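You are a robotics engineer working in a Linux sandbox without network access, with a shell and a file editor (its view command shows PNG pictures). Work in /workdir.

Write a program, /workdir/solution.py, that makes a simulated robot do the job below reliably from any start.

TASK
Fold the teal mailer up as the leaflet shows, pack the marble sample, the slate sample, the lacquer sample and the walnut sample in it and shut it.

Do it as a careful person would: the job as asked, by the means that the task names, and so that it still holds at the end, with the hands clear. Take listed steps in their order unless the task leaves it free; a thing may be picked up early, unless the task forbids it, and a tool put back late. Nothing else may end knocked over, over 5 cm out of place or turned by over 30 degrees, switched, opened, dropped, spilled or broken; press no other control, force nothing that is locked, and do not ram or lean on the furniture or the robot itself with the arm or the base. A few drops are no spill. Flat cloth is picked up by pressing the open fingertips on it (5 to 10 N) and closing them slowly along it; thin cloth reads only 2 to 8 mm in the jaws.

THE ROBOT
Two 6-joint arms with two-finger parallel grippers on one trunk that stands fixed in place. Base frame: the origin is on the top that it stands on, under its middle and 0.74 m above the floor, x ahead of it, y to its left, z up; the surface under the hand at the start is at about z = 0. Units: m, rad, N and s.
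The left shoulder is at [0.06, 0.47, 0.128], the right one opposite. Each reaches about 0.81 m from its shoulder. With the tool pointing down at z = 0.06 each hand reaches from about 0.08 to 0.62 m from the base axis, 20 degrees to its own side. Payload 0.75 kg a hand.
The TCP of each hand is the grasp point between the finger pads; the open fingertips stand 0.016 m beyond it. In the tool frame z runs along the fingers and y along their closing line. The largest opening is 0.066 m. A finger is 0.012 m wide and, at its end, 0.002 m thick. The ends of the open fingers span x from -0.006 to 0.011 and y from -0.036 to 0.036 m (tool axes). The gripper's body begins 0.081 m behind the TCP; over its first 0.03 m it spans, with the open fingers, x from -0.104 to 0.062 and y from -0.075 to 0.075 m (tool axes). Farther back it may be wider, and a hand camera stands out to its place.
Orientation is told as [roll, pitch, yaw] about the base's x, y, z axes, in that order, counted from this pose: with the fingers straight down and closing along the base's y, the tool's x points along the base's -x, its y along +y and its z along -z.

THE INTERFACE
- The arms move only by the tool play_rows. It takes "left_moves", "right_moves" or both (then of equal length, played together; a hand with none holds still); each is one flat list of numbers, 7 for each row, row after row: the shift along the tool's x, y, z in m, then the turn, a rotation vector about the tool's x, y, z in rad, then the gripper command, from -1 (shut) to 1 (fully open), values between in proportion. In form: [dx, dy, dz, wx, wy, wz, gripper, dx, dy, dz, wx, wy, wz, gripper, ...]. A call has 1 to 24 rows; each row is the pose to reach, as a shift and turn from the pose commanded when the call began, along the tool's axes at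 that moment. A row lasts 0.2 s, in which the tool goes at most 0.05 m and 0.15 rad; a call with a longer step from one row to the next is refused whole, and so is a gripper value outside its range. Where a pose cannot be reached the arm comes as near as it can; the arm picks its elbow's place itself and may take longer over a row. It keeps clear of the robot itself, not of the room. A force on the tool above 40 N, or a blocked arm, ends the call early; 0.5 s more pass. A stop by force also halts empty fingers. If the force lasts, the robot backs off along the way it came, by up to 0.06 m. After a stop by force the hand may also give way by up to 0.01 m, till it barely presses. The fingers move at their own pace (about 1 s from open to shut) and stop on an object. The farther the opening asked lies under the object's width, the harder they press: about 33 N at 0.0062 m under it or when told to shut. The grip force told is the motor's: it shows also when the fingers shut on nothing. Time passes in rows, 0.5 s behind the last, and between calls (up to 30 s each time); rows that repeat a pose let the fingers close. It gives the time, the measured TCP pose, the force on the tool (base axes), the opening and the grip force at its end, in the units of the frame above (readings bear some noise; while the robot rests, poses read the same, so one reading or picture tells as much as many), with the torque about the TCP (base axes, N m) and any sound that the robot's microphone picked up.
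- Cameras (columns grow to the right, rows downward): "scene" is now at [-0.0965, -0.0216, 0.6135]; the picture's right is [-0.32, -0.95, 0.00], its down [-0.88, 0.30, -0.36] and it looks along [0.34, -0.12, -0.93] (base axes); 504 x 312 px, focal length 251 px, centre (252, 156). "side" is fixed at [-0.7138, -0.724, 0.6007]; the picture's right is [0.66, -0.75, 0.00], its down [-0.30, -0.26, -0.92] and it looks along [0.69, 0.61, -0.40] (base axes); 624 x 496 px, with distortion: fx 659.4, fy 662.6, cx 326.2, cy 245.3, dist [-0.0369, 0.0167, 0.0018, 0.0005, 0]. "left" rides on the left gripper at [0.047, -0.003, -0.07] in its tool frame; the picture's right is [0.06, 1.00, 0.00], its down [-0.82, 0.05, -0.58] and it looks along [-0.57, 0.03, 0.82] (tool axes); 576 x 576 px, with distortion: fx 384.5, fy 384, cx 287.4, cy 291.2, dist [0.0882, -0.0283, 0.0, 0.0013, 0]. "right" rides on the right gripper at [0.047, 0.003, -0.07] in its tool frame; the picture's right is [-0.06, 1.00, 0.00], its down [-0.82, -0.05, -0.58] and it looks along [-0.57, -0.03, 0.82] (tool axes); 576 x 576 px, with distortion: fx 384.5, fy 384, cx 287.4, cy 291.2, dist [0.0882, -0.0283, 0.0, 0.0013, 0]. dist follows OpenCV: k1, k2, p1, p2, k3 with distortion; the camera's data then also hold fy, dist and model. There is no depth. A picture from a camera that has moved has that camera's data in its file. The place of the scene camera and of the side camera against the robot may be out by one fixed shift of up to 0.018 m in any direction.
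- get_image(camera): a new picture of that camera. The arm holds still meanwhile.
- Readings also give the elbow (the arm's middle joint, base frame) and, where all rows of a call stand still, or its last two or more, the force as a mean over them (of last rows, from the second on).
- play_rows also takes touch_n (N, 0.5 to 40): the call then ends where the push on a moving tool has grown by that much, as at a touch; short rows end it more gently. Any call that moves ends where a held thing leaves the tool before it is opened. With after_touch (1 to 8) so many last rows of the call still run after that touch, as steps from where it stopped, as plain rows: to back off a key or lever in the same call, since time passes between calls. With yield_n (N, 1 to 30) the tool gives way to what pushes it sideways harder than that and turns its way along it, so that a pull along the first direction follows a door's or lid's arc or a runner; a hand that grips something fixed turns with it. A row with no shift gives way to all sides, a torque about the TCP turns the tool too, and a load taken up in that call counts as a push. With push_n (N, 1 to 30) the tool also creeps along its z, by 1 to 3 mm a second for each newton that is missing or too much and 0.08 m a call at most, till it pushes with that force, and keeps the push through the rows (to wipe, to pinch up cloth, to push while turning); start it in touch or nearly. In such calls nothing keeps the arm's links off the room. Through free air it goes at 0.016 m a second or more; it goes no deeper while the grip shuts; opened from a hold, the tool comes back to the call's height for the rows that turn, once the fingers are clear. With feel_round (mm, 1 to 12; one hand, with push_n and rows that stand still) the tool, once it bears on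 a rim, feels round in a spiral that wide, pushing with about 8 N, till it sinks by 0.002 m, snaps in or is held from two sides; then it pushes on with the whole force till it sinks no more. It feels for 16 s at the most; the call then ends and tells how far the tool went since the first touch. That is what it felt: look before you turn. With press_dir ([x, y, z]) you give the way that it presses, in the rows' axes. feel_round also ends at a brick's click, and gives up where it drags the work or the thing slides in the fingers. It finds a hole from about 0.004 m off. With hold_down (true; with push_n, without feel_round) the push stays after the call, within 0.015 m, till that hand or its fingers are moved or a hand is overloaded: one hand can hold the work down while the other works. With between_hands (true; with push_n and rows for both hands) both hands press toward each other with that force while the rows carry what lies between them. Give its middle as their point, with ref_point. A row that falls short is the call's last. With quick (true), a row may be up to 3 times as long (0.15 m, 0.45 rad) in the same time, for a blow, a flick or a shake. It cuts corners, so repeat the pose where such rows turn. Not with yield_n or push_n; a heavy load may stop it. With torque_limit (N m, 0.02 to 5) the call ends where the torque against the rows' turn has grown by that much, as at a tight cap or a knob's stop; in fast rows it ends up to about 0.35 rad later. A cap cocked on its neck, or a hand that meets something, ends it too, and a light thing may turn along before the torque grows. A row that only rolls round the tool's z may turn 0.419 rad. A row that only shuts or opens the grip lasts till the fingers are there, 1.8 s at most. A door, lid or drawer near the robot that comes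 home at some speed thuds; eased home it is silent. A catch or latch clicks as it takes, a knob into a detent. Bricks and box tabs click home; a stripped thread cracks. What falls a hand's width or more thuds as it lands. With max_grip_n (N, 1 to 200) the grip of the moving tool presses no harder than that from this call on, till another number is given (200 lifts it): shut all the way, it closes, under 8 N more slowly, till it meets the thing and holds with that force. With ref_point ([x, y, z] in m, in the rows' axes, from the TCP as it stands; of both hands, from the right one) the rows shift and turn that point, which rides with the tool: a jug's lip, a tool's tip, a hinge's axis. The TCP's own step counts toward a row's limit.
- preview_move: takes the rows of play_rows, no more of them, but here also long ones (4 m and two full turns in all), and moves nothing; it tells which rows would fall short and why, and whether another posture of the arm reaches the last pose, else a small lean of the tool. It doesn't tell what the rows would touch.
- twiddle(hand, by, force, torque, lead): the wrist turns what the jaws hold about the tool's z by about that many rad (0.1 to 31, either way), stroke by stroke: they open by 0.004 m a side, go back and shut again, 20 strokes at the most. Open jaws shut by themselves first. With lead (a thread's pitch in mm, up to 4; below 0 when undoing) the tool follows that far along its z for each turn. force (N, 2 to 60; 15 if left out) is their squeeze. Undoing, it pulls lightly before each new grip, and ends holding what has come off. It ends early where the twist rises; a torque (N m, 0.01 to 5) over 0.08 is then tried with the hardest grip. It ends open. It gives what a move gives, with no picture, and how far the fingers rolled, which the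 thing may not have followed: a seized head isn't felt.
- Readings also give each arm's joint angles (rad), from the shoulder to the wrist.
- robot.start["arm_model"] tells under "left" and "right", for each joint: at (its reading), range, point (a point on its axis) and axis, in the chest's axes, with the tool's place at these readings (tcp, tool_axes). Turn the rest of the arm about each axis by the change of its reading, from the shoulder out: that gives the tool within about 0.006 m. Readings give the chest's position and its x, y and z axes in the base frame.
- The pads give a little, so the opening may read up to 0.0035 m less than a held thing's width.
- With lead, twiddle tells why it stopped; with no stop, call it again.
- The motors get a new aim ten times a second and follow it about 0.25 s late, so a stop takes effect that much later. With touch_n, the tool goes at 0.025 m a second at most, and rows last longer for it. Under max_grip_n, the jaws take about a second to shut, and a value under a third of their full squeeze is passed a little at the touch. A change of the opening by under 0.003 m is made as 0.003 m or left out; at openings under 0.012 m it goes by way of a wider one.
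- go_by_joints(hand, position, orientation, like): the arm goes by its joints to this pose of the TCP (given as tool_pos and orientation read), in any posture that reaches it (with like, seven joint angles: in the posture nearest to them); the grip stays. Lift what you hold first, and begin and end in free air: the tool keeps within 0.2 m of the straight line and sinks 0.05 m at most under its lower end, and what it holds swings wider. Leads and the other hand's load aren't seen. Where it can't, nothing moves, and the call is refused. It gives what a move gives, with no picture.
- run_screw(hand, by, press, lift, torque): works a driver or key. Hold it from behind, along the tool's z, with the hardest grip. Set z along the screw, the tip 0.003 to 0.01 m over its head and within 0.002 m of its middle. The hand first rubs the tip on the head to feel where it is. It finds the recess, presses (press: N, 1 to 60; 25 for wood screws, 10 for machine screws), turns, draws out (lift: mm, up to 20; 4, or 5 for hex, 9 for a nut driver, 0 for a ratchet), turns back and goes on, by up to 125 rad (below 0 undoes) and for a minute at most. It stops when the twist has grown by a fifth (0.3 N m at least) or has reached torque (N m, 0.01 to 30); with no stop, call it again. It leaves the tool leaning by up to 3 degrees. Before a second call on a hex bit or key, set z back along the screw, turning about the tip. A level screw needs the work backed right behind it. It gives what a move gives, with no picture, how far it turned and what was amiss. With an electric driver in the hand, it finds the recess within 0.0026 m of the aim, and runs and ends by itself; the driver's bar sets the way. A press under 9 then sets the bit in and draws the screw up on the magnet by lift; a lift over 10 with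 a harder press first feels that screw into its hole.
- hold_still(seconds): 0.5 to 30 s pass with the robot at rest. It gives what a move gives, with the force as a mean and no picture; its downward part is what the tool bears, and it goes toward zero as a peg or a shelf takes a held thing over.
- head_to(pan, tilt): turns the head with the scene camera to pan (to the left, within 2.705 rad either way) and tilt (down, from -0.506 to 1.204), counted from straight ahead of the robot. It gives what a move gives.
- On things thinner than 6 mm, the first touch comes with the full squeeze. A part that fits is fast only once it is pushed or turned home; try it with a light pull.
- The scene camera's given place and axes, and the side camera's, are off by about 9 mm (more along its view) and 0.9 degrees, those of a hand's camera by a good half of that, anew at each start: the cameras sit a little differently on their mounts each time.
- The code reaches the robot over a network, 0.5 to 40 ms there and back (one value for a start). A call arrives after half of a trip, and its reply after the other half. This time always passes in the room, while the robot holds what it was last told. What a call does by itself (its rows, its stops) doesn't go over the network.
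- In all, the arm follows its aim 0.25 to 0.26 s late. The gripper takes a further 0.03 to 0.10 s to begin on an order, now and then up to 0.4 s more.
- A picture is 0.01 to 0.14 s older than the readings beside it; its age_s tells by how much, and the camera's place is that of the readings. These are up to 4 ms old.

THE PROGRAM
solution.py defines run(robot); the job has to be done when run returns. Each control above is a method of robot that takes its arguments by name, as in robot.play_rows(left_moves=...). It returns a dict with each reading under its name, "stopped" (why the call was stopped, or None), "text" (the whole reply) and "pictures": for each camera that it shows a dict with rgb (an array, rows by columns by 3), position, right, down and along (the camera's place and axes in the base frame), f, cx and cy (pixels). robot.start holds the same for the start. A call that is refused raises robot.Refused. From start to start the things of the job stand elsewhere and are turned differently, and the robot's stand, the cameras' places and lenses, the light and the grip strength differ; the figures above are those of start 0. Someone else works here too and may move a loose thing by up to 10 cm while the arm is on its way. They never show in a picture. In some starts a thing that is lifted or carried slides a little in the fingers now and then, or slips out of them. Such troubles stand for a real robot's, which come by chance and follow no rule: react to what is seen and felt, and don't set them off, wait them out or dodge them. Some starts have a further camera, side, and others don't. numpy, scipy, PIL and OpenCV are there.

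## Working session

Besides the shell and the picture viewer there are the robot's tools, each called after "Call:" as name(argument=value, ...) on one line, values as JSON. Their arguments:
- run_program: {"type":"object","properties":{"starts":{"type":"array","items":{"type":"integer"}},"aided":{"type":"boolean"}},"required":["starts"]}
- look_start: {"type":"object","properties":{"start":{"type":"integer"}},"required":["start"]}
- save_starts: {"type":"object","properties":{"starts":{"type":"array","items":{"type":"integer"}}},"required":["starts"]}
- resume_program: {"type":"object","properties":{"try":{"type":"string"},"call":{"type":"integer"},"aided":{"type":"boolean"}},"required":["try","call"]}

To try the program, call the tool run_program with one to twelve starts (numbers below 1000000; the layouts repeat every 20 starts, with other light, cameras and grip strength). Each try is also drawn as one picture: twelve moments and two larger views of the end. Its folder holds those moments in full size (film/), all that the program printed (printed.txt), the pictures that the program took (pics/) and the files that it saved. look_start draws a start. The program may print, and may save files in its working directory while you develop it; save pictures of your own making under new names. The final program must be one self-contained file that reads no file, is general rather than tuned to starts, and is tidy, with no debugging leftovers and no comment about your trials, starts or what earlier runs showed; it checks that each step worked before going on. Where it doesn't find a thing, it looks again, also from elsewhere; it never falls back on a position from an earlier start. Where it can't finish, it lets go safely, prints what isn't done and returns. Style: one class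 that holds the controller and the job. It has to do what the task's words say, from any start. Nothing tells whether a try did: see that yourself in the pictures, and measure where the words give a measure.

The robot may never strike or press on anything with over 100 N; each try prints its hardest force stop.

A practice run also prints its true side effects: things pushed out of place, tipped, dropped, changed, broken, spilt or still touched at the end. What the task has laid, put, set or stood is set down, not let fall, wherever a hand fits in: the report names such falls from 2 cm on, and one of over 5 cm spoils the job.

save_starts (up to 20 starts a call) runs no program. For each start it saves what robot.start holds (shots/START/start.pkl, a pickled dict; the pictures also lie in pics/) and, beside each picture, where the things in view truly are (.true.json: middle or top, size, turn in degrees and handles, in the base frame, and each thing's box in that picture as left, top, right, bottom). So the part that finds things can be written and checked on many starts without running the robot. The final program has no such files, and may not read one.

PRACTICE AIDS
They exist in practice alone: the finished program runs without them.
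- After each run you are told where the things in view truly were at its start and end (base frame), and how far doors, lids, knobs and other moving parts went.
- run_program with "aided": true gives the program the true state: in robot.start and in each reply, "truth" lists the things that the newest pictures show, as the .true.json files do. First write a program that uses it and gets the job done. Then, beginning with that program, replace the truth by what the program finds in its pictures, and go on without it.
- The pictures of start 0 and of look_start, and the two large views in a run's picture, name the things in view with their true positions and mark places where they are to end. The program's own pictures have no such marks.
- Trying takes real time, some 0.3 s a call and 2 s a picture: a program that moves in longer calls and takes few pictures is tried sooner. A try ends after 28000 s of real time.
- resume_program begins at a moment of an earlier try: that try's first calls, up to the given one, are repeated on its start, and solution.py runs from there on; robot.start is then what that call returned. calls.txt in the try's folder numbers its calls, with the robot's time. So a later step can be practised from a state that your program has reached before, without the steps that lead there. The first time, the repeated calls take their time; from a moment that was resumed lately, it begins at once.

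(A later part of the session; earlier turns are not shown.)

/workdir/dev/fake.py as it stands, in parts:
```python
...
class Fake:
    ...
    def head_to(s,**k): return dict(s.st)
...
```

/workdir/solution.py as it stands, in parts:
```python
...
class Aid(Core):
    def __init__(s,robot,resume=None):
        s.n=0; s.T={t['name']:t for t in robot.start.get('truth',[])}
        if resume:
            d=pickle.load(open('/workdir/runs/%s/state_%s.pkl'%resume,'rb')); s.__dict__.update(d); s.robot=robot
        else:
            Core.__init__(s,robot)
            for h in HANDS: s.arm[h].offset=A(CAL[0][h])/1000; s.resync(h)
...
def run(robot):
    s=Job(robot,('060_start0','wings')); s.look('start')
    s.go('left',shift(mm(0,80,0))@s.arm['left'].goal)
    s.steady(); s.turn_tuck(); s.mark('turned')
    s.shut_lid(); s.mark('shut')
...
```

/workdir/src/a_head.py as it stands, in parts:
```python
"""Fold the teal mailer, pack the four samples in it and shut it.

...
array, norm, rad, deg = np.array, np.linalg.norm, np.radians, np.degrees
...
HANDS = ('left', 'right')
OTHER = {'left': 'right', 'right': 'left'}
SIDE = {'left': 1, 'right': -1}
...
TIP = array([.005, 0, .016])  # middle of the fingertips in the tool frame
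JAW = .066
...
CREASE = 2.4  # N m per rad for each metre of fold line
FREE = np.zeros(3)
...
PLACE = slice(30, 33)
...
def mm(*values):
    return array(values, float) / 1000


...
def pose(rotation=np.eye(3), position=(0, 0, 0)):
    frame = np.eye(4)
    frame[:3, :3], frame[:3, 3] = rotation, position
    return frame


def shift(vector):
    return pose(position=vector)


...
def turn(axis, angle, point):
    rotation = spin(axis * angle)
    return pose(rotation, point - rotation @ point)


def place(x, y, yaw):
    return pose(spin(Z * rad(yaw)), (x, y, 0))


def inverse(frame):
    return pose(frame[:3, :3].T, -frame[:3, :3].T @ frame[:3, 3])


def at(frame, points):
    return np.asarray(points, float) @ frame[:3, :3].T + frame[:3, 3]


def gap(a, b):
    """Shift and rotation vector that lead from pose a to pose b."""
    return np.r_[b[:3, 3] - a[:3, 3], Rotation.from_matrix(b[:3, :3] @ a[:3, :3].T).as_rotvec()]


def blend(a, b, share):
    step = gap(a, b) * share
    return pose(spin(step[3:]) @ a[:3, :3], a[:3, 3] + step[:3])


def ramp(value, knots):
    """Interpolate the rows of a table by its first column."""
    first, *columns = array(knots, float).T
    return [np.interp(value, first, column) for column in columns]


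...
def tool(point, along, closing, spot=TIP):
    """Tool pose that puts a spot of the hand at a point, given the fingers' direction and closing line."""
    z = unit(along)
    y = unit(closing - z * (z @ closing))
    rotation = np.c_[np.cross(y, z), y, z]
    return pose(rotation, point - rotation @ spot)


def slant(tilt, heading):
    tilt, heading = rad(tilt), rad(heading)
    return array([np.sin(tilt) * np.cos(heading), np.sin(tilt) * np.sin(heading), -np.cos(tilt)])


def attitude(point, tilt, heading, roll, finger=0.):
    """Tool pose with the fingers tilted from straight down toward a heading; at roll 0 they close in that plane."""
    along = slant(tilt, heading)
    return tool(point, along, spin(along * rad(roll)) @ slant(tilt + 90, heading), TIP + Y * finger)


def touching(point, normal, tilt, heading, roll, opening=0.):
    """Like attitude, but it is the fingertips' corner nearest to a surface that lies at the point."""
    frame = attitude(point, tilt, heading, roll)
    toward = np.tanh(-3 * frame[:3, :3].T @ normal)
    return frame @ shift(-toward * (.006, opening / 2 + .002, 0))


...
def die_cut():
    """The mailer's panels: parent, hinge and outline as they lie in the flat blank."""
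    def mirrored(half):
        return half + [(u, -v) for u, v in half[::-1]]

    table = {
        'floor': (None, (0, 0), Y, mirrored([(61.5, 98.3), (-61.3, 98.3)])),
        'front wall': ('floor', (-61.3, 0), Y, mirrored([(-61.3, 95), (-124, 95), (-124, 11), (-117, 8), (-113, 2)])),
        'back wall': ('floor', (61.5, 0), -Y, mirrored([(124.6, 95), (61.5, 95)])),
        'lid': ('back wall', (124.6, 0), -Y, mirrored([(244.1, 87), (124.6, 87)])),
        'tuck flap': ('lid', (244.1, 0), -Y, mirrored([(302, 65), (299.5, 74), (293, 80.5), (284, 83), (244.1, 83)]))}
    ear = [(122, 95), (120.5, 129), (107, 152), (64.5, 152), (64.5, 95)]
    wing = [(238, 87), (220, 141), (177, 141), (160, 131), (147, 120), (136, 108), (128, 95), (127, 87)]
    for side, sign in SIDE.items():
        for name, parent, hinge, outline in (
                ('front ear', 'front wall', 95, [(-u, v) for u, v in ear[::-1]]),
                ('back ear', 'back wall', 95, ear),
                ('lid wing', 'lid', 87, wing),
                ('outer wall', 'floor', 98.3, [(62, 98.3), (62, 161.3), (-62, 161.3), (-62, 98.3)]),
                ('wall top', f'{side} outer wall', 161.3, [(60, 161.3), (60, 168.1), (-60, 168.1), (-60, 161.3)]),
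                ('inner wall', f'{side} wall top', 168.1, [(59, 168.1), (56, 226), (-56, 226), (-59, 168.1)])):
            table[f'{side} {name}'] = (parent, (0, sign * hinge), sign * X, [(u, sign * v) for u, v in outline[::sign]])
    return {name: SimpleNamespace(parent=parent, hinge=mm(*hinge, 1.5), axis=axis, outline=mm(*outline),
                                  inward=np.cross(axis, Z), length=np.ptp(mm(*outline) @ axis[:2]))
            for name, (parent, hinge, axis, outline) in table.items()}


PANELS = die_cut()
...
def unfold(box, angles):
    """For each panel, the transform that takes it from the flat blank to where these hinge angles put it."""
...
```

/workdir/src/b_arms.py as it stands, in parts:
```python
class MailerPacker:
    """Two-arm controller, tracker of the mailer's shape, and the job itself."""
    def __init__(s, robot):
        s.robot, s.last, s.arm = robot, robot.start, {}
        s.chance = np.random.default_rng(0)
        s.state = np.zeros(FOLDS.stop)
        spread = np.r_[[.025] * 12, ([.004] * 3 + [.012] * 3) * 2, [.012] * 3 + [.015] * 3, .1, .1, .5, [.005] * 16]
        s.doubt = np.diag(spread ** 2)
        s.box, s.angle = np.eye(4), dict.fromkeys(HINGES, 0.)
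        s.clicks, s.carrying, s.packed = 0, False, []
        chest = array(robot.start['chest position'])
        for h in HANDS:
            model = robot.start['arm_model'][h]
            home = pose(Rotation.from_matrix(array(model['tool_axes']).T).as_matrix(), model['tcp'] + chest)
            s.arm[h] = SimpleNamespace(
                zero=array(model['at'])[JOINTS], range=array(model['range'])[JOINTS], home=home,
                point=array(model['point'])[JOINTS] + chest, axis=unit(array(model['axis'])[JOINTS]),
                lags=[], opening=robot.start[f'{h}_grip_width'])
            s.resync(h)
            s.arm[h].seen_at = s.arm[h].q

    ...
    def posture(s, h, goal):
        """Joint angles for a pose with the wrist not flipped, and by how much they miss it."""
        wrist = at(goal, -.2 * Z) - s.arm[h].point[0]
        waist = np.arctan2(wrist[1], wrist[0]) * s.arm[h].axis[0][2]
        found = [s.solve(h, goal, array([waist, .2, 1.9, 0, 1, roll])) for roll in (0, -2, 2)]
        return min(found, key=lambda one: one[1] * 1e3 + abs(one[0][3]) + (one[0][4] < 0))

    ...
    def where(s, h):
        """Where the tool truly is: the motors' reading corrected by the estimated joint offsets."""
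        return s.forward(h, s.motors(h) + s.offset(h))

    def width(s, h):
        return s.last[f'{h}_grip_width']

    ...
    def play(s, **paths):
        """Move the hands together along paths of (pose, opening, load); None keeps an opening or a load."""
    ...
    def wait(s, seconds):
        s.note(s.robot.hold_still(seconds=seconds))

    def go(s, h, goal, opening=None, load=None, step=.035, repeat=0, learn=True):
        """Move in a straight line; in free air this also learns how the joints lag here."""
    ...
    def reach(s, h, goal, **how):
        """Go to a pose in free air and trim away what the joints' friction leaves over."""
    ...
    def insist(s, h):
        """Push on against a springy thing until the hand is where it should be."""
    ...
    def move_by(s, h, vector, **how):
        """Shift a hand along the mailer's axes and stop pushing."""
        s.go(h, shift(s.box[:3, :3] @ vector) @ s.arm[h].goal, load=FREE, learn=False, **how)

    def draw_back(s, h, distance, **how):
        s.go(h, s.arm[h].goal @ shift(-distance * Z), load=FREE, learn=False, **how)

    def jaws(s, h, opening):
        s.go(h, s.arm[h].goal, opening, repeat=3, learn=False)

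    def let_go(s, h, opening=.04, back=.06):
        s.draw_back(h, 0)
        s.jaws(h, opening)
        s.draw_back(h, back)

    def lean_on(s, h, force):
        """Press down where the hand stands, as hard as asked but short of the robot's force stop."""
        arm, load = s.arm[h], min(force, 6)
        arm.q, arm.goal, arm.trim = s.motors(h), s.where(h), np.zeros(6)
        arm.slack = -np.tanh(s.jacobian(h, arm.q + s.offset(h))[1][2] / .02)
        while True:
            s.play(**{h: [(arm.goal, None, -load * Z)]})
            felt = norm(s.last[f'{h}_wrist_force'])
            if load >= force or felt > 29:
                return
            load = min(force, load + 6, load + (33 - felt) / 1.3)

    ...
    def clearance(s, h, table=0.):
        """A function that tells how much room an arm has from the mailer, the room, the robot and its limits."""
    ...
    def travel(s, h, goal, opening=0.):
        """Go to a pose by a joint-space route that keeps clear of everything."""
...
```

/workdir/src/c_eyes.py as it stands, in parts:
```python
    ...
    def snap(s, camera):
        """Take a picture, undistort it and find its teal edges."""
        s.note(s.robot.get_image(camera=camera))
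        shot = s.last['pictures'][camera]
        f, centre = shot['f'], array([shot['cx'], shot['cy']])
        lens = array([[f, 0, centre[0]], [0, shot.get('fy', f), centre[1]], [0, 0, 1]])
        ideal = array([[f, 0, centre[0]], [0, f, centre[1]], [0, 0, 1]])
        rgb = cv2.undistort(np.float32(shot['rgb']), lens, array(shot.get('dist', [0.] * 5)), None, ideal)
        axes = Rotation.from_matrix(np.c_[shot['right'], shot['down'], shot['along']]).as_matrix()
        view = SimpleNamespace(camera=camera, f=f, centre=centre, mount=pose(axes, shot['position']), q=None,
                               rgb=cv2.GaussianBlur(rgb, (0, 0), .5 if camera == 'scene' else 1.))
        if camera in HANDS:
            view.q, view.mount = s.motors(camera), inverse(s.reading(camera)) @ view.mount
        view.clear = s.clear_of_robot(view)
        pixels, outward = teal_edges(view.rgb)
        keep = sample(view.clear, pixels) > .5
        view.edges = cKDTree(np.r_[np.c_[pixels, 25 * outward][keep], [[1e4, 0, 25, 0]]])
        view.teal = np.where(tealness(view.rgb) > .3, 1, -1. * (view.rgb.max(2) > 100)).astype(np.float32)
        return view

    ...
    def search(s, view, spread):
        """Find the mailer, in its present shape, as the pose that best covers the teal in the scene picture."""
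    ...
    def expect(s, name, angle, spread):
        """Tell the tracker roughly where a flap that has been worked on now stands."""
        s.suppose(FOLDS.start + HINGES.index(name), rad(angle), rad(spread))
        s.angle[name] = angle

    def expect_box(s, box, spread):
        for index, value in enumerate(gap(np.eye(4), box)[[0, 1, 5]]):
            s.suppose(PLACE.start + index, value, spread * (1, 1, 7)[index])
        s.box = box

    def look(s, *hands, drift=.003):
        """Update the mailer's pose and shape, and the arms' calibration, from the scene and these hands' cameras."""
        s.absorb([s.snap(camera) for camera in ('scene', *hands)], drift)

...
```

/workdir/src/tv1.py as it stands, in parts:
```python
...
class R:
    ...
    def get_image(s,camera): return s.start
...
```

```bash
cd /workdir/src && cat > d_job.py <<'E'

    # ------------------------------------------------------------------ common moves

    @staticmethod
    def require(condition, trouble):
        if not condition:
            raise RuntimeError(trouble)

    def panel(s, name, angle=None):
        """A panel's transform in the mailer frame, as it stands or at another angle."""
        return unfold(np.eye(4), s.angle if angle is None else {**s.angle, name: angle})[name]

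    def approach(s, h, target, opening, above=FREE, behind=0.):
        """Travel to a stand-off from a pose in the mailer frame, and look from there until the mailer stays put."""
        def standoff():
            return s.box @ shift(above) @ target() @ shift(-behind * Z)

        s.holds[h] = None
        for _ in range(3):
            s.travel(h, standoff(), opening)
            s.look(h)
            if norm(gap(s.arm[h].goal, standoff())[:3]) < .02:
                return s.box @ target()
        raise RuntimeError('the mailer does not stay where it is seen')

    def park(s, h):
        s.holds[h] = None
        s.travel(h, attitude(array([.27, .42 if h == 'left' else -.25, .2]), 0, 0, 90), s.arm[h].opening)

    def press_on(s, h, spot, way, force, opening=0., above=.04 * Z):
        """Hold the mailer down with the fingertips."""
        goal = s.approach(h, lambda: touching(mm(*spot), Z, *way, opening), opening, above)
        s.bear(h, goal, force)
        s.holds[h] = 'pressing'

    def lift_off(s, h):
        s.move_by(h, .045 * Z)
        s.holds[h] = None

    def slide(s, target, hands, force=8):
        """Drag the mailer with the hands that press on it; one hand can only shift it, two can also turn it."""
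        before = {h: -s.arm[h].load[2] for h in hands}
        for _ in range(4):
            if len(hands) == 1:
                target = pose(s.box[:3, :3], target[:3, 3])
            way = gap(s.box, target)
            if norm(way[:2]) < .008 and abs(way[5]) < .05:
                break
            end, paths = blend(s.box, target, 1.2), {}
            count = 2 + int(max(norm(way[:3]) / .012, abs(way[5]) / .05))
            for h in hands:
                lag = gap(s.arm[h].goal, s.where(h))[:3] * (1, 1, 0)
                grip = inverse(s.box) @ shift(lag) @ s.arm[h].goal
                pull = at(end @ grip, TIP) - at(s.box @ grip, TIP)
                load = force * (.6 * pull / max(norm(pull), .01) - Z)
                paths[h] = [(blend(s.box, end, (k + 1) / count) @ grip, None, load) for k in range(count)]
                paths[h].append((end @ grip, None, -force * Z))
            s.play(**paths)
            s.expect_box(target, .004 + .15 * norm(way[:2]) + .03 * abs(way[5]))
            s.look()
        for h in hands:
            s.lean_on(h, before[h])

    def grip_front_wall(s, h):
        """Take the upright front wall from above: a hold that also carries and turns the mailer."""
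        if s.holds[h] == 'front wall':
            return
        v, tilt = (50, 12) if h == 'left' else (-42, 28)
        goal = s.approach(h, lambda: attitude(mm(-61.3, v, 33), tilt, -90 * SIDE[h], 90 * SIDE[h]), .05, .06 * Z)
        s.reach(h, goal)
        s.jaws(h, 0)
        s.expect('front wall', 90, 3)
        s.look()
        s.holds[h] = 'front wall'

    def carry(s, h, target, force):
        """Move the mailer by its front wall, then press it down."""
        way = gap(s.box, target)
        if norm(way[:2]) > .006 or abs(way[5]) > .04:
            s.reach(h, target @ inverse(s.box) @ s.where(h), load=-Z, step=.015)
            s.expect_box(target, .005)
            s.look()
        s.lean_on(h, force)

    def pry(s, h, name, edge, way, push, top):
        """Lift a flat flap by the friction of one fingertip on its cut edge, so that it stays a little raised."""
        panel, edge = PANELS[name], mm(*edge, 0)
        inward = panel.inward
        radius = (panel.hinge - edge) @ inward + .003 * ('inner' in name)

        def finger_at(point):
            return attitude(point, *way, -(JAW / 2 + .001) * np.cos(rad(way[2])))

        start = s.approach(h, lambda: finger_at(edge - .012 * inward), JAW, .035 * Z)
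        edge[2], axes = s.bear(h, start, 5), s.box[:3, :3]
        s.go(h, s.box @ finger_at(edge), load=axes @ (push * inward - 5 * Z), step=.005)
        rows = []
        for angle in rad(np.arange(0, top + 1, 2)):
            out, up = Z * np.sin(angle) - inward * np.cos(angle), Z * np.cos(angle) + inward * np.sin(angle)
            load = axes @ (push * (.2 * min(1, 3 * angle) * up - out))
            rows.append((s.box @ finger_at(edge + (inward + out) * radius), None, load))
        s.play(**{h: rows})
        s.move_by(h, -.025 * inward)
        s.expect(name, .33 * top, 10)
        s.look(h)

    def pushing(s, name, angle, rest, behind=0.):
        """Row for shut fingertips that hold a flap at an angle from its outer face, against its spring."""
        panel, frame = PANELS[name], s.panel(name, angle)
        u, v, *way = ramp(angle, PUSHES[name])
        point = at(frame, mm(u, v, -behind))
        point[2] = max(point[2], .006)
        bend = np.clip(angle - rest, 0, max(0, .42 * angle + 5))
        force = CREASE * panel.length * rad(bend) / abs((panel.hinge - mm(u, v, 0)) @ panel.inward)
        return s.box @ touching(point, -frame[:3, 2], *way), None, s.box[:3, :3] @ frame[:3, 2] * force

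    def overbend(s, h, name, start, top, back):
        """Push a flap far past its place and dwell there, so that the crease sets; then ease it back."""
        rest, set_ = s.angle[name], .63 * top - 4.5
        s.play(**{h: [s.pushing(name, angle, rest) for angle in np.linspace(start, top, 2 + int((top - start) / 6))]})
        for _ in range(2):
            s.insist(h)
            s.wait(4.5)
        s.dwelt(h, name)  # dev
        s.play(**{h: [s.pushing(name, angle, set_) for angle in np.linspace(top, set_ + back, 8)]})
        s.expect(name, set_, 8)

    def sweep(s, h, name, top):
        """Fold in an ear or a wing that stands upright."""
        def behind_flap():
            return inverse(s.box) @ s.pushing(name, s.angle[name], 90, 12 if 'ear' in name else 16)[0]

        goal = s.approach(h, behind_flap, 0, behind=.06)
        s.reach(h, goal @ shift(-.03 * Z))
        s.go(h, goal, step=.012)
        s.play(**{h: [s.pushing(name, s.angle[name], 90, 6)]})
        s.overbend(h, name, s.angle[name], top, 24)
        s.draw_back(h, .075, step=.008)
        if s.holds[OTHER[h]] == 'front wall':
            s.expect('back wall', s.angle['back wall'], 5)
        s.look(h)

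    # ------------------------------------------------------------------ finding the mailer

    def find_mailer(s):
        for pan in (.1, .5, -.3, .1):
            s.note(s.robot.head_to(pan=pan, tilt=1.2))
            view = s.snap('scene')
            s.expect_box(place(.15, .1, 0), .1)
            x, y, yaw = s.search(view, (.25, .35, np.pi))
            s.expect_box(place(x, y, deg(yaw)), .02)
            s.absorb([view], .001)
            if s.agreement['scene'] > .6:
                return
        raise RuntimeError('the mailer is not to be seen')

    def viewpoint(s, target, distance, way):
        """Tool pose from which the hand's camera looks at a point."""
        return attitude(target, *way) @ shift(TIP - mm(47, 0, -70) - distance * array([-.57, 0, .82]))

    def calibrate(s, h, count=7):
        """Look at the blank from unlike postures, which shows the joints' offsets and how the camera sits."""
        room, found = s.clearance(h, .04), []
        for _ in range(400):
            u, v, distance, *way = s.chance.uniform((-.06, -.1, .22, 0, -75, -180), (.2, .16, .3, 60, 75, 180))
            way[1] -= 90 * SIDE[h]
            goal = s.viewpoint(at(s.box, (u, v * SIDE[h], 0)), distance, way)
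            q, miss = s.posture(h, goal)
            camera_low = at(goal, mm(47, 0, -70))[2] < .16
            if miss < .001 and room(q, JAW) > .035 and abs(q[3]) < 1.5 and abs(q[5]) < 2.6 and not camera_low:
                found.append((goal, q * (3, 2, 2, 1, 1.5, .7)))
            if len(found) == 30:
                break
        s.require(len(found) >= count, 'no room to look at the mailer')
        chosen = [max(found, key=lambda one: one[0][2, 3])]
        while len(chosen) < count:
            chosen.append(max(found, key=lambda one: min(norm(one[1] - other[1]) for other in chosen)))
        for goal, _ in chosen:
            s.travel(h, goal, JAW)
            s.go(h, goal)
            s.look(h, drift=.0002)
        s.park(h)

    # ------------------------------------------------------------------ back and front wall

    def lay_straight(s):
        """Bring the blank to where the right hand gets at its back ear; the left hand stays on it."""
        target = place(.08, .2, 0)
        s.press_on('left', (-15, -10, 3), (42, -10, -90), 10, .06)
        if abs(gap(s.box, target)[5]) > .07:
            s.press_on('right', (185, -95, 3), (42, 80, 0), 8)
            s.slide(target, HANDS)
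            s.lift_off('right')
        else:
            s.slide(target, ['left'])
        s.lean_on('left', 15)

    @staticmethod
    def ear_grip(wall, ear, slant_, finger=0.):
        """The right hand's hold on the right back ear, in the mailer frame."""
        frame = unfold(np.eye(4), {'back wall': wall, 'right back ear': ear})['right back ear']
        along = array([-np.sin(rad(slant_)), np.cos(rad(slant_)), 0])
        return frame @ tool(mm(104, -113, 1.5), along, Z, TIP + Y * finger)

    def take_back_ear(s):
        for _ in range(3):
            if s.angle['right back ear'] < 12:
                s.pry('right', 'right back ear', (92, -152), (49, 112, 0), 5, 52)
        s.require(s.angle['right back ear'] >= 12, 'the back ear does not lift')
        lower = JAW / 2 + .002
        s.reach('right', s.box @ attitude(mm(104, -170, 4), 47, 112, 0, .001 - lower), opening=JAW)
        s.go('right', s.box @ attitude(mm(104, -122, 4), 47, 112, 0, .001 - lower), step=.008)
        s.go('right', s.box @ s.ear_grip(0, 52, 15, -lower), step=.008)
        shares = (.85, .7, .55, .4, .25, .1, 0, 0, 0)
        s.play(right=[(s.box @ s.ear_grip(0, 52, 15, -share * lower), share * JAW, None) for share in shares])

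    def swing_back_wall(s, first, last, rest, way, end=None):
        """Turn the back wall by its ear; with an end pose, both hands also drag the mailer there."""
        start, target = s.box, s.box if end is None else end
        holder, drag = inverse(start) @ s.arm['left'].goal, gap(start, target)[:3]
        paths, count = {h: [] for h in HANDS}, 3 + int(max(abs(last - first) / 5, norm(drag) / .01))
        for share in np.linspace(0, 1, count):
            angle, box = first + (last - first) * share, blend(start, target, share)
            axes, pull = (box @ s.panel('back wall', angle))[:3, :3], drag / max(norm(drag), .02) * (share < 1)
            bend = np.clip(angle - rest, 0, .43 * angle + 6) * np.interp(angle, (125, 150), (1, 1.3))
            push = CREASE * PANELS['back wall'].length * rad(bend) / .052 * (axes @ (-.5, 0, 1))
            paths['left'].append((box @ holder, None, 7 * (.6 * pull - Z)))
            paths['right'].append((box @ s.ear_grip(angle, *ramp(angle, way)), None, push + 2 * pull))
        s.play(**({'right': paths['right']} if end is None else paths))
        s.expect('back wall', last, 7)
        s.expect('right back ear', ramp(last, way)[0], 7)

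    def raise_back_wall(s):
        s.lay_straight()
        s.take_back_ear()
        s.swing_back_wall(0, 90, 0, EAR_RISING)
        s.look()
        s.require(s.angle['back wall'] > 65, 'the back wall does not come up with its ear')
        s.swing_back_wall(90, 52, 50, EAR_FOLDING)
        target = place(.205, .205, 0)
        s.swing_back_wall(52, 52, 50, EAR_FOLDING, target)
        s.expect_box(target, .008)
        s.look()
        s.lift_off('left')
        s.press_on('left', (-108, -50, 3), (44, 0, 180), 12)
        s.swing_back_wall(52, 156, 50, EAR_FOLDING)
        s.wait(9)
        s.dwelt('right', 'back wall')  # dev
        s.swing_back_wall(156, 92, 95, [(90, -15, 40), (157, -41, 42)])
        s.look()
        # The ear has been bent backwards; bend it forwards again.
        s.play(right=[(s.box @ s.ear_grip(90, ear, 38), None, FREE) for ear in range(-10, 60, 8)])
        s.wait(4)
        s.play(right=[(s.box @ s.ear_grip(90, ear, 38), None, FREE) for ear in (46, 38, 30)])
        s.let_go('right', .03, .05)
        s.move_by('right', -.05 * Y, opening=0)
        s.expect('back wall', 86, 5)
        s.expect('right back ear', 19, 8)
        s.look('right')
        s.require(s.angle['back wall'] > 72, 'the back wall does not stay up')

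    def raise_front_wall(s):
        s.slide(place(.25, .21, 0), ['left'])
        s.press_on('right', (5, -112, 3), (42, 85, 0), 22, above=mm(0, -40, 40))
        s.lift_off('left')
        for _ in range(3):
            if s.angle['front wall'] < 7:
                s.pry('left', 'front wall', (-124, -72), (54, -6, 180), 9, 50)
        s.require(s.angle['front wall'] >= 7, 'the front wall does not lift')
        s.reach('left', shift(s.box[:3, :3] @ mm(-22, 0, 0)) @ s.pushing('front wall', 5, 90)[0], opening=0)
        s.overbend('left', 'front wall', 5, 145, -8)
        s.move_by('left', mm(-30, 0, 50))
        for side in HANDS:
            s.expect(f'{side} front ear', -15, 8)
        s.look('left')
        s.require(s.angle['front wall'] > 72, 'the front wall does not stay up')

    # ------------------------------------------------------------------ ears and side walls

    def hold_for(s, h, target):
        """Let the other hand hold the mailer, at a place where this hand can work on its own side."""
        other = OTHER[h]
        if s.holds[other] == 'pressing':
            s.lift_off(other)
        if s.holds[h] == 'front wall':
            s.let_go(h, .04, .07)
            s.park(h)
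        s.grip_front_wall(other)
        if s.holds[h] == 'pressing':
            s.move_by(h, mm(0, 30 * SIDE[h], 40))
            s.holds[h] = None
        s.carry(other, target, 15 if other == 'left' else 18)

    def fold_ears(s, h):
        s.hold_for(h, place(.255, .208, 0) if h == 'right' else place(.25, .085, -1))
        for name, top in ((f'{h} back ear', 150), (f'{h} front ear', 143)):
            for attempt in range(2):
                if s.angle[name] < 80:
                    s.sweep(h, name, top + 6 * attempt)
            s.require(s.angle[name] > 70, f'the {name} does not stay in')

    def straighten_back_wall(s, h):
        """Push the back wall upright by a lid wing, so that its ear lies flat under the side wall."""
        name, sign = f'{h} lid wing', SIDE[h]

        def behind(wall):
            frame = unfold(np.eye(4), {**s.angle, 'back wall': wall})[name]
            return touching(at(frame, mm(185, sign * 120, -3)), -frame[:3, 2], 62, -sign * 78, 180)

        s.go(h, s.approach(h, lambda: behind(s.angle['back wall'] - 7), 0, mm(0, sign * 55, 0)), learn=False)
        s.go(h, s.box @ behind(94), step=.015, repeat=3)
        s.go(h, s.box @ behind(78), step=.008)
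        s.move_by(h, mm(0, sign * 40, 0))
        s.expect('back wall', 86, 4)
        s.look(h)

    def rolling(s, h, outer, top, inner, reach, tilt, forward, opening, inward, down):
        """Row for a finger that pushes on a side wall, given the angles of its three folds."""
        sign, total = SIDE[h], outer + top + inner

        def way(angle):
            return array([0, sign * np.cos(rad(angle)), np.sin(rad(angle))])

        hinge, normal = mm(-10 - (tilt - 2) / 5.3, sign * 98.3, 1.5), way(total + 90)
        point = hinge + (63 * way(outer) + 6.8 * way(outer + top) + reach * way(total) - 1.5 * normal) / 1000
        point -= normal * (58 - reach) / 1000 * np.tan(rad(max(0, 110 - tilt - total)))
        along = slant(tilt, -90 * sign) * np.cos(rad(forward)) + X * np.sin(rad(forward))
        closing, opening = slant(tilt + 90, -90 * sign), opening / 1000
        if outer == 90 and tilt < 54:
            opening = min(opening, ((hinge - point)[1] * sign + .002) / abs(closing[1]))
        goal = s.box @ tool(point, along, -sign * closing, TIP - sign * Y * opening / 2)
        return goal, opening, s.box[:3, :3] @ (0, -sign * inward, -down)

    def roll(s, h, table):
        for a, b in zip(table, table[1:]):
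            s.play(**{h: [s.rolling(h, *knot) for knot in np.linspace(a, b, 7)[1:]]})
            s.dwelt(h, str(b[:3]))  # dev

    def expect_side(s, h, angles, spread):
        for name, angle in zip(('outer wall', 'wall top', 'inner wall'), angles):
            s.expect(f'{h} {name}', angle, spread)

    def fold_side(s, h):
        sign, inner = SIDE[h], f'{h} inner wall'
        s.hold_for(h, place(.255, .212, 0) if h == 'right' else place(.25, .09, -10))
        for _ in range(3):
            if s.angle[inner] < 12:
                s.pry(h, inner, (-22, sign * 226), (49, -90 * sign, 90 + 90 * sign), 5, 64)
        s.require(s.angle[inner] >= 12, f'the {inner} does not lift')
        s.move_by(h, mm(-20, sign * 10, 0))
        if h == 'right':
            s.carry('left', place(.27, .19, 0), 15)
        if s.angle['back wall'] < 81:
            s.straighten_back_wall(h)
        under = s.approach(h, lambda: attitude(mm(-20, sign * 212, 8), 45, -90 * sign, 90 + 90 * sign), 0,
                           mm(0, sign * 25, 35))
        s.reach(h, shift(s.box[:3, :3] @ mm(0, sign * 25, 0)) @ under)
        s.go(h, under, step=.008)
        s.roll(h, SIDE_RISING)
        s.wait(3)
        s.go(h, s.rolling(h, 15, 0, 26, 42, 45, 0, 0, 0, 0)[0], load=FREE, step=.02)
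        s.expect_side(h, (36, 0, 26), 8)
        s.look(h)
        first, opening, _ = s.rolling(h, *SIDE_CORNER[0])
        s.go(h, shift(s.box[:3, :3] @ mm(0, sign * 10, 0)) @ first, opening)
        s.reach(h, first)
        s.roll(h, SIDE_CORNER)
        s.wait(8)
        s.expect_side(h, (90, 90, 36), 5)
        s.look()
        s.latch_side(h)

    def latch_side(s, h):
        """Pinch the inner wall against the outer one, rocking so that its tabs clear the floor and drop into it."""
        s.roll(h, SIDE_PINCH)
        upright, heard = s.rolling(h, 90, 90, 90, 32, 0, 26, 66, 0, 0)[0], s.clicks

        def rocked(angle):
            return turn(s.box[:3, 0], -SIDE[h] * rad(angle), at(upright, TIP)) @ upright

        for _ in range(3):
            s.play(**{h: [(shift(Z * angle / 5000) @ rocked(angle), 0, Z * angle / 5)
                          for angle in (0, 0, 2, 4, 6, 8, 10, 12, 14, 14)]})
            s.dwelt(h, 'pinched')  # dev
            if s.width(h) < .013:
                break
            s.go(h, s.arm[h].goal, s.width(h) + .006, FREE, repeat=1)
            s.go(h, upright)
        s.play(**{h: [(rocked(angle), 0, FREE) for angle in (10, 6, 2, 2)]})
        if s.clicks < heard + 2:
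            s.play(**{h: [(rocked(angle), 0, -4 * Z) for angle in (0, -2, -4, -4)]})
        s.dwelt(h, 'level')  # dev
        s.go(h, upright, .04, FREE, repeat=2)
        s.draw_back(h, .06)
        s.expect_side(h, (90, 82, 98), 4)
        s.look(h)
        s.require(s.clicks >= heard + 2, f'the tabs of the {h} wall have not clicked')
E
cat > a2_tables.py <<'E'


# Back wall angle -> angle of the gripped ear, slant of the fingers in the ear's plane.
EAR_RISING = [(0, 52, 15), (15, 46, 20), (30, 34, 26), (45, 16, 33), (60, 0, 37), (75, -12, 40), (90, -20, 42)]
EAR_FOLDING = [(50, 3, 35), (90, -20, 42), (141, -26, 46), (158, -41, 42)]

# Flap angle -> spot that is pushed (u, v in the flat blank) and the hand's tilt, heading and roll.
PUSHES = {
    'front wall': [(100, -113, -72, 45, -6, 180), (146, -113, -72, 32, -6, 180), (160, -113, -72, 28, -6, 180)],
    'right back ear': [(19, 79.5, -145, 34, 76, 144), (65, 79.5, -138, 34, 56, 150), (148, 79.5, -138, 31, 50, 115)],
    'right front ear': [(-16, -79.5, -145, 30, 49, -128), (65, -79.5, -135, 30, 63, -106),
                        (140, -79.5, -135, 35, 98, -85)],
    'left back ear': [(-16, 79.5, 145, 53, -92, -23), (65, 79.5, 138, 47, -90, -1), (148, 79.5, 138, 48, -75, -4)],
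    'left front ear': [(-16, -79.5, 145, 20, -72, 102), (65, -79.5, 135, 21, -90, 91), (140, -79.5, 135, 38, -92, 90)],
    'left lid wing': [(0, 190, 133, 70, -96, 86), (70, 190, 130, 71, -95, 86), (145, 190, 128, 70, -90, 86)],
    'right lid wing': [(0, 190, -133, 72, 98, 96), (70, 190, -130, 72, 96, 93), (145, 190, -128, 73, 89, 92)]}

# Angles of outer wall, wall top and inner wall; the finger's reach along the inner wall; the hand's tilt and
# forward lean; its opening; its push inward and downward.
SIDE_RISING = [(0, 0, 36, 46, 44, 0, 0, 0, 0), (0, 6, 42, 46, 45, 0, 0, 1, 0), (20, 11, 50, 44, 45, 0, 0, 1.5, 0),
               (50, 12, 52, 42, 45, 0, 0, 2, 1), (70, 12, 52, 42, 45, 0, 0, 2, 1)]
SIDE_CORNER = [(22, 0, 26, 4, 48, 0, 10, 0, 0), (45, 2, 26, 4, 52, 0, 22, 1, 0), (70, 4, 28, 4, 55, 0, 24, 2, 0),
               (90, 10, 30, 4, 55, 0, 24, 5, 2), (90, 45, 35, 4, 55, 0, 24, 9, 9), (90, 70, 35, 4, 55, 0, 24, 7, 16),
               (90, 90, 35, 7, 55, 0, 23, 5, 20)]
SIDE_PINCH = [SIDE_CORNER[-1], (90, 89, 37, 12, 40, 9, 66, 5, 5), (90, 88, 42, 20, 16, 20, 66, 4, 3),
              (90, 88, 50, 42, 4, 26, 66, 3, 1), (90, 90, 68, 35, 0, 26, 66, 1, 0)]
E
sed -i "s/        s.clicks, s.carrying, s.packed = 0, False, \[\]/        s.holds, s.agreement = dict.fromkeys(HANDS), {}\n        s.clicks, s.carrying, s.packed = 0, False, []/" b_arms.py
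cat > dev.py <<'E'


import builtins, pickle, os, sys, time, traceback
np.set_printoptions(precision=1, suppress=True, linewidth=200)
_log = open('log.txt', 'w'); _looks = open('looks.pkl', 'wb')
def print(*a): builtins.print(*a, file=_log, flush=True)
def short(n): return ''.join(w[:2] if w in ('wall', 'wing') else w[0] for w in n.split())
def true_box(T, ang):
    m = T['teal mailer']; F = unfold(np.eye(4), ang); P = [((0, 0), m['centre'])]
    for n, p in PANELS.items():
        t = T.get('teal mailer ' + n)
        if t and 'ear' not in n and 'wing' not in n and (p.parent == 'floor' or p.parent in ang and abs(ang[p.parent]) < 1 and abs(ang.get(PANELS[p.parent].parent, 0)) < 1 and abs(ang.get('back wall', 9)) < 1): P.append((at(F[n], p.hinge)[:2], t['pivot']))
    a = array([complex(*p[0]) for p in P]); b = array([complex(*p[1][:2]) for p in P])
    r = ((b - b.mean()) * np.conj(a - a.mean())).sum() + .001 * np.exp(1j * rad(m['yaw'] + 90)); r /= abs(r); o = b.mean() - r * a.mean()
    return place(o.real, o.imag, deg(np.angle(r)))
class Dev(MailerPacker):
    VERBOSE = False
    def __init__(s, robot, resume=None):
        s.n = 0; s.T = {}; s.shots = []; s.fresh = {}; s.shown = {}
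        if resume: s.__dict__.update(pickle.load(open('/workdir/runs/%s/state_%s.pkl' % resume, 'rb'))); s.robot = robot
        else: MailerPacker.__init__(s, robot)
    def note(s, reply):
        s.n += 1; MailerPacker.note(s, reply)
        for l in reply['text'].split('\n'):
            if re.search('^heard|stopped|short by', l): print('  !!', s.n, s.who(), l.replace('; the commanded pose is now the measured one', '').replace('out of reach, approached as far as the arm can', 'short')[:150])
        if reply.get('pictures'):
            s.fresh.update({t['name']: t for t in reply.get('truth', [])})
            for c, p in reply['pictures'].items(): s.shots.append((s.n, c, {k: v for k, v in p.items() if k != 'rgb'}, {k: v for k, v in reply.items() if k not in ('pictures', 'truth', 'text')}))
    def who(s):
        f = sys._getframe(1); names = []
        while f:
            n = f.f_code.co_name
            if n not in ('who', 'note', 'send', 'play', 'look', 'absorb', 'fitted', 'go', 'dwelt', 'routed', 'run', '<lambda>', 'travel') and f.f_globals is globals(): names.append(n)
            f = f.f_back
        return '<'.join(names[:2])
    def routed(s, h, least, first, last):
        if least[0] > .5 or s.VERBOSE: print('  route', s.who(), h, 'cost %.1f ends %.0f %.0f' % (least[0], first * 1000, last * 1000))
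    def hand(s, h):
        T = s.where(h); e = gap(s.arm[h].goal, T)
        return '%s tip %s err %s F %.0f w %.1f' % (h[0], at(inverse(s.box), at(T, TIP)) * 1000, s.box[:3, :3].T @ e[:3] * 1000, norm(s.last[h + '_wrist_force']), s.width(h) * 1000)
    def truth(s):
        T, s.fresh = s.fresh, {}; s.T.update(T)
        ang = {n[12:]: t['now'] for n, t in T.items() if 'now' in t and n.startswith('teal mailer')}
        return T, ang, true_box(T, ang) if 'teal mailer' in T else None
    def dwelt(s, h, tag):
        if not s.VERBOSE: return print('  at', s.n, tag, s.hand(h))
        for c in ('scene', h): s.note(s.robot.get_image(camera=c))
        s.shots = []; T, ang, B = s.truth(); ch = {short(n): a for n, a in ang.items() if abs(a - s.shown.get(n, 0)) > 2}; s.shown.update(ang)
        print('  at', s.n, tag, s.hand(h), ch, 'box', B is not None and gap(s.box, B)[[0, 1, 5]] * (1000, 1000, 57.3))
    def absorb(s, views, drift):
        prior = dict(state=s.state.copy(), doubt=s.doubt.copy(), angle=dict(s.angle), box=s.box, seen={h: s.arm[h].seen_at for h in HANDS}, drift=drift); t0 = time.process_time()
        MailerPacker.absorb(s, views, drift)
        T, ang, B = s.truth()
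        pickle.dump(dict(prior=prior, shots=s.shots[-len(views):], truth=(ang, B), who=s.who(), post=s.state.copy(), n=s.n), _looks); _looks.flush(); s.shots = []
        e = gap(B, s.box)[[0, 1, 5]] * (1000, 1000, 57.3) if B is not None else '?'
        ch = ' '.join('%s %.0f(%+.0f)' % (short(n), a, s.angle[n] - a) for n, a in ang.items() if abs(a - s.shown.get(n, 0)) > 3 or abs(s.angle[n] - a) > 5)
        s.shown.update({n: a for n, a in ang.items() if abs(a - s.shown.get(n, 0)) > 3}); tilt = T.get('teal mailer', {}).get('tilt')
        print('L', s.n, s.who(), (s.state[PLACE] * (1000, 1000, 57.3)).round().astype(int), 'e', e, ' '.join('%s%.0f' % (c[0], 100 * a) for c, a in s.agreement.items()), ch, 'TILT %s' % tilt if tilt else '')
    def fitted(s, views, best): pass
    def bear(s, h, goal, force):
        z = MailerPacker.bear(s, h, goal, force); print('  bear', s.who(), 'z %.1f' % (z * 1000), s.hand(h)); return z
    def mark(s, name):
        s.wait(.5)
        d = {k: v for k, v in s.__dict__.items() if k != 'robot'}; d['last'] = {k: v for k, v in s.last.items() if k != 'pictures'}
        pickle.dump(d, open('state_%s.pkl' % name, 'wb')); print('MARK', name, 'call', s.n, 't', s.last['time_s'])
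    def steps(s, *steps):
        for name, *args in steps:
            try: getattr(s, name)(*args)
            except Exception as e:
                print('FAILED', name, args, repr(e), '' if isinstance(e, RuntimeError) else traceback.format_exc()); s.look(*HANDS); s.mark('failed'); return False
            s.mark('_'.join([name, *map(str, args)]))
        return True
E
cat > mk.sh <<'E'
#!/bin/sh
# mk.sh 'python body of run'
cd /workdir/src; cat a_head.py a2_tables.py b_arms.py c_eyes.py d_job.py $(ls e_*.py 2>/dev/null) dev.py > ../solution.py
printf 'def run(robot):\n    %s\n' "$1" >> ../solution.py; python3 -m py_compile ../solution.py
E
chmod +x mk.sh; ./mk.sh "s=Dev(robot); s.steps(('find_mailer',),('calibrate','left'),('calibrate','right'),('lay_straight',))"
```

```text
(no output)
```

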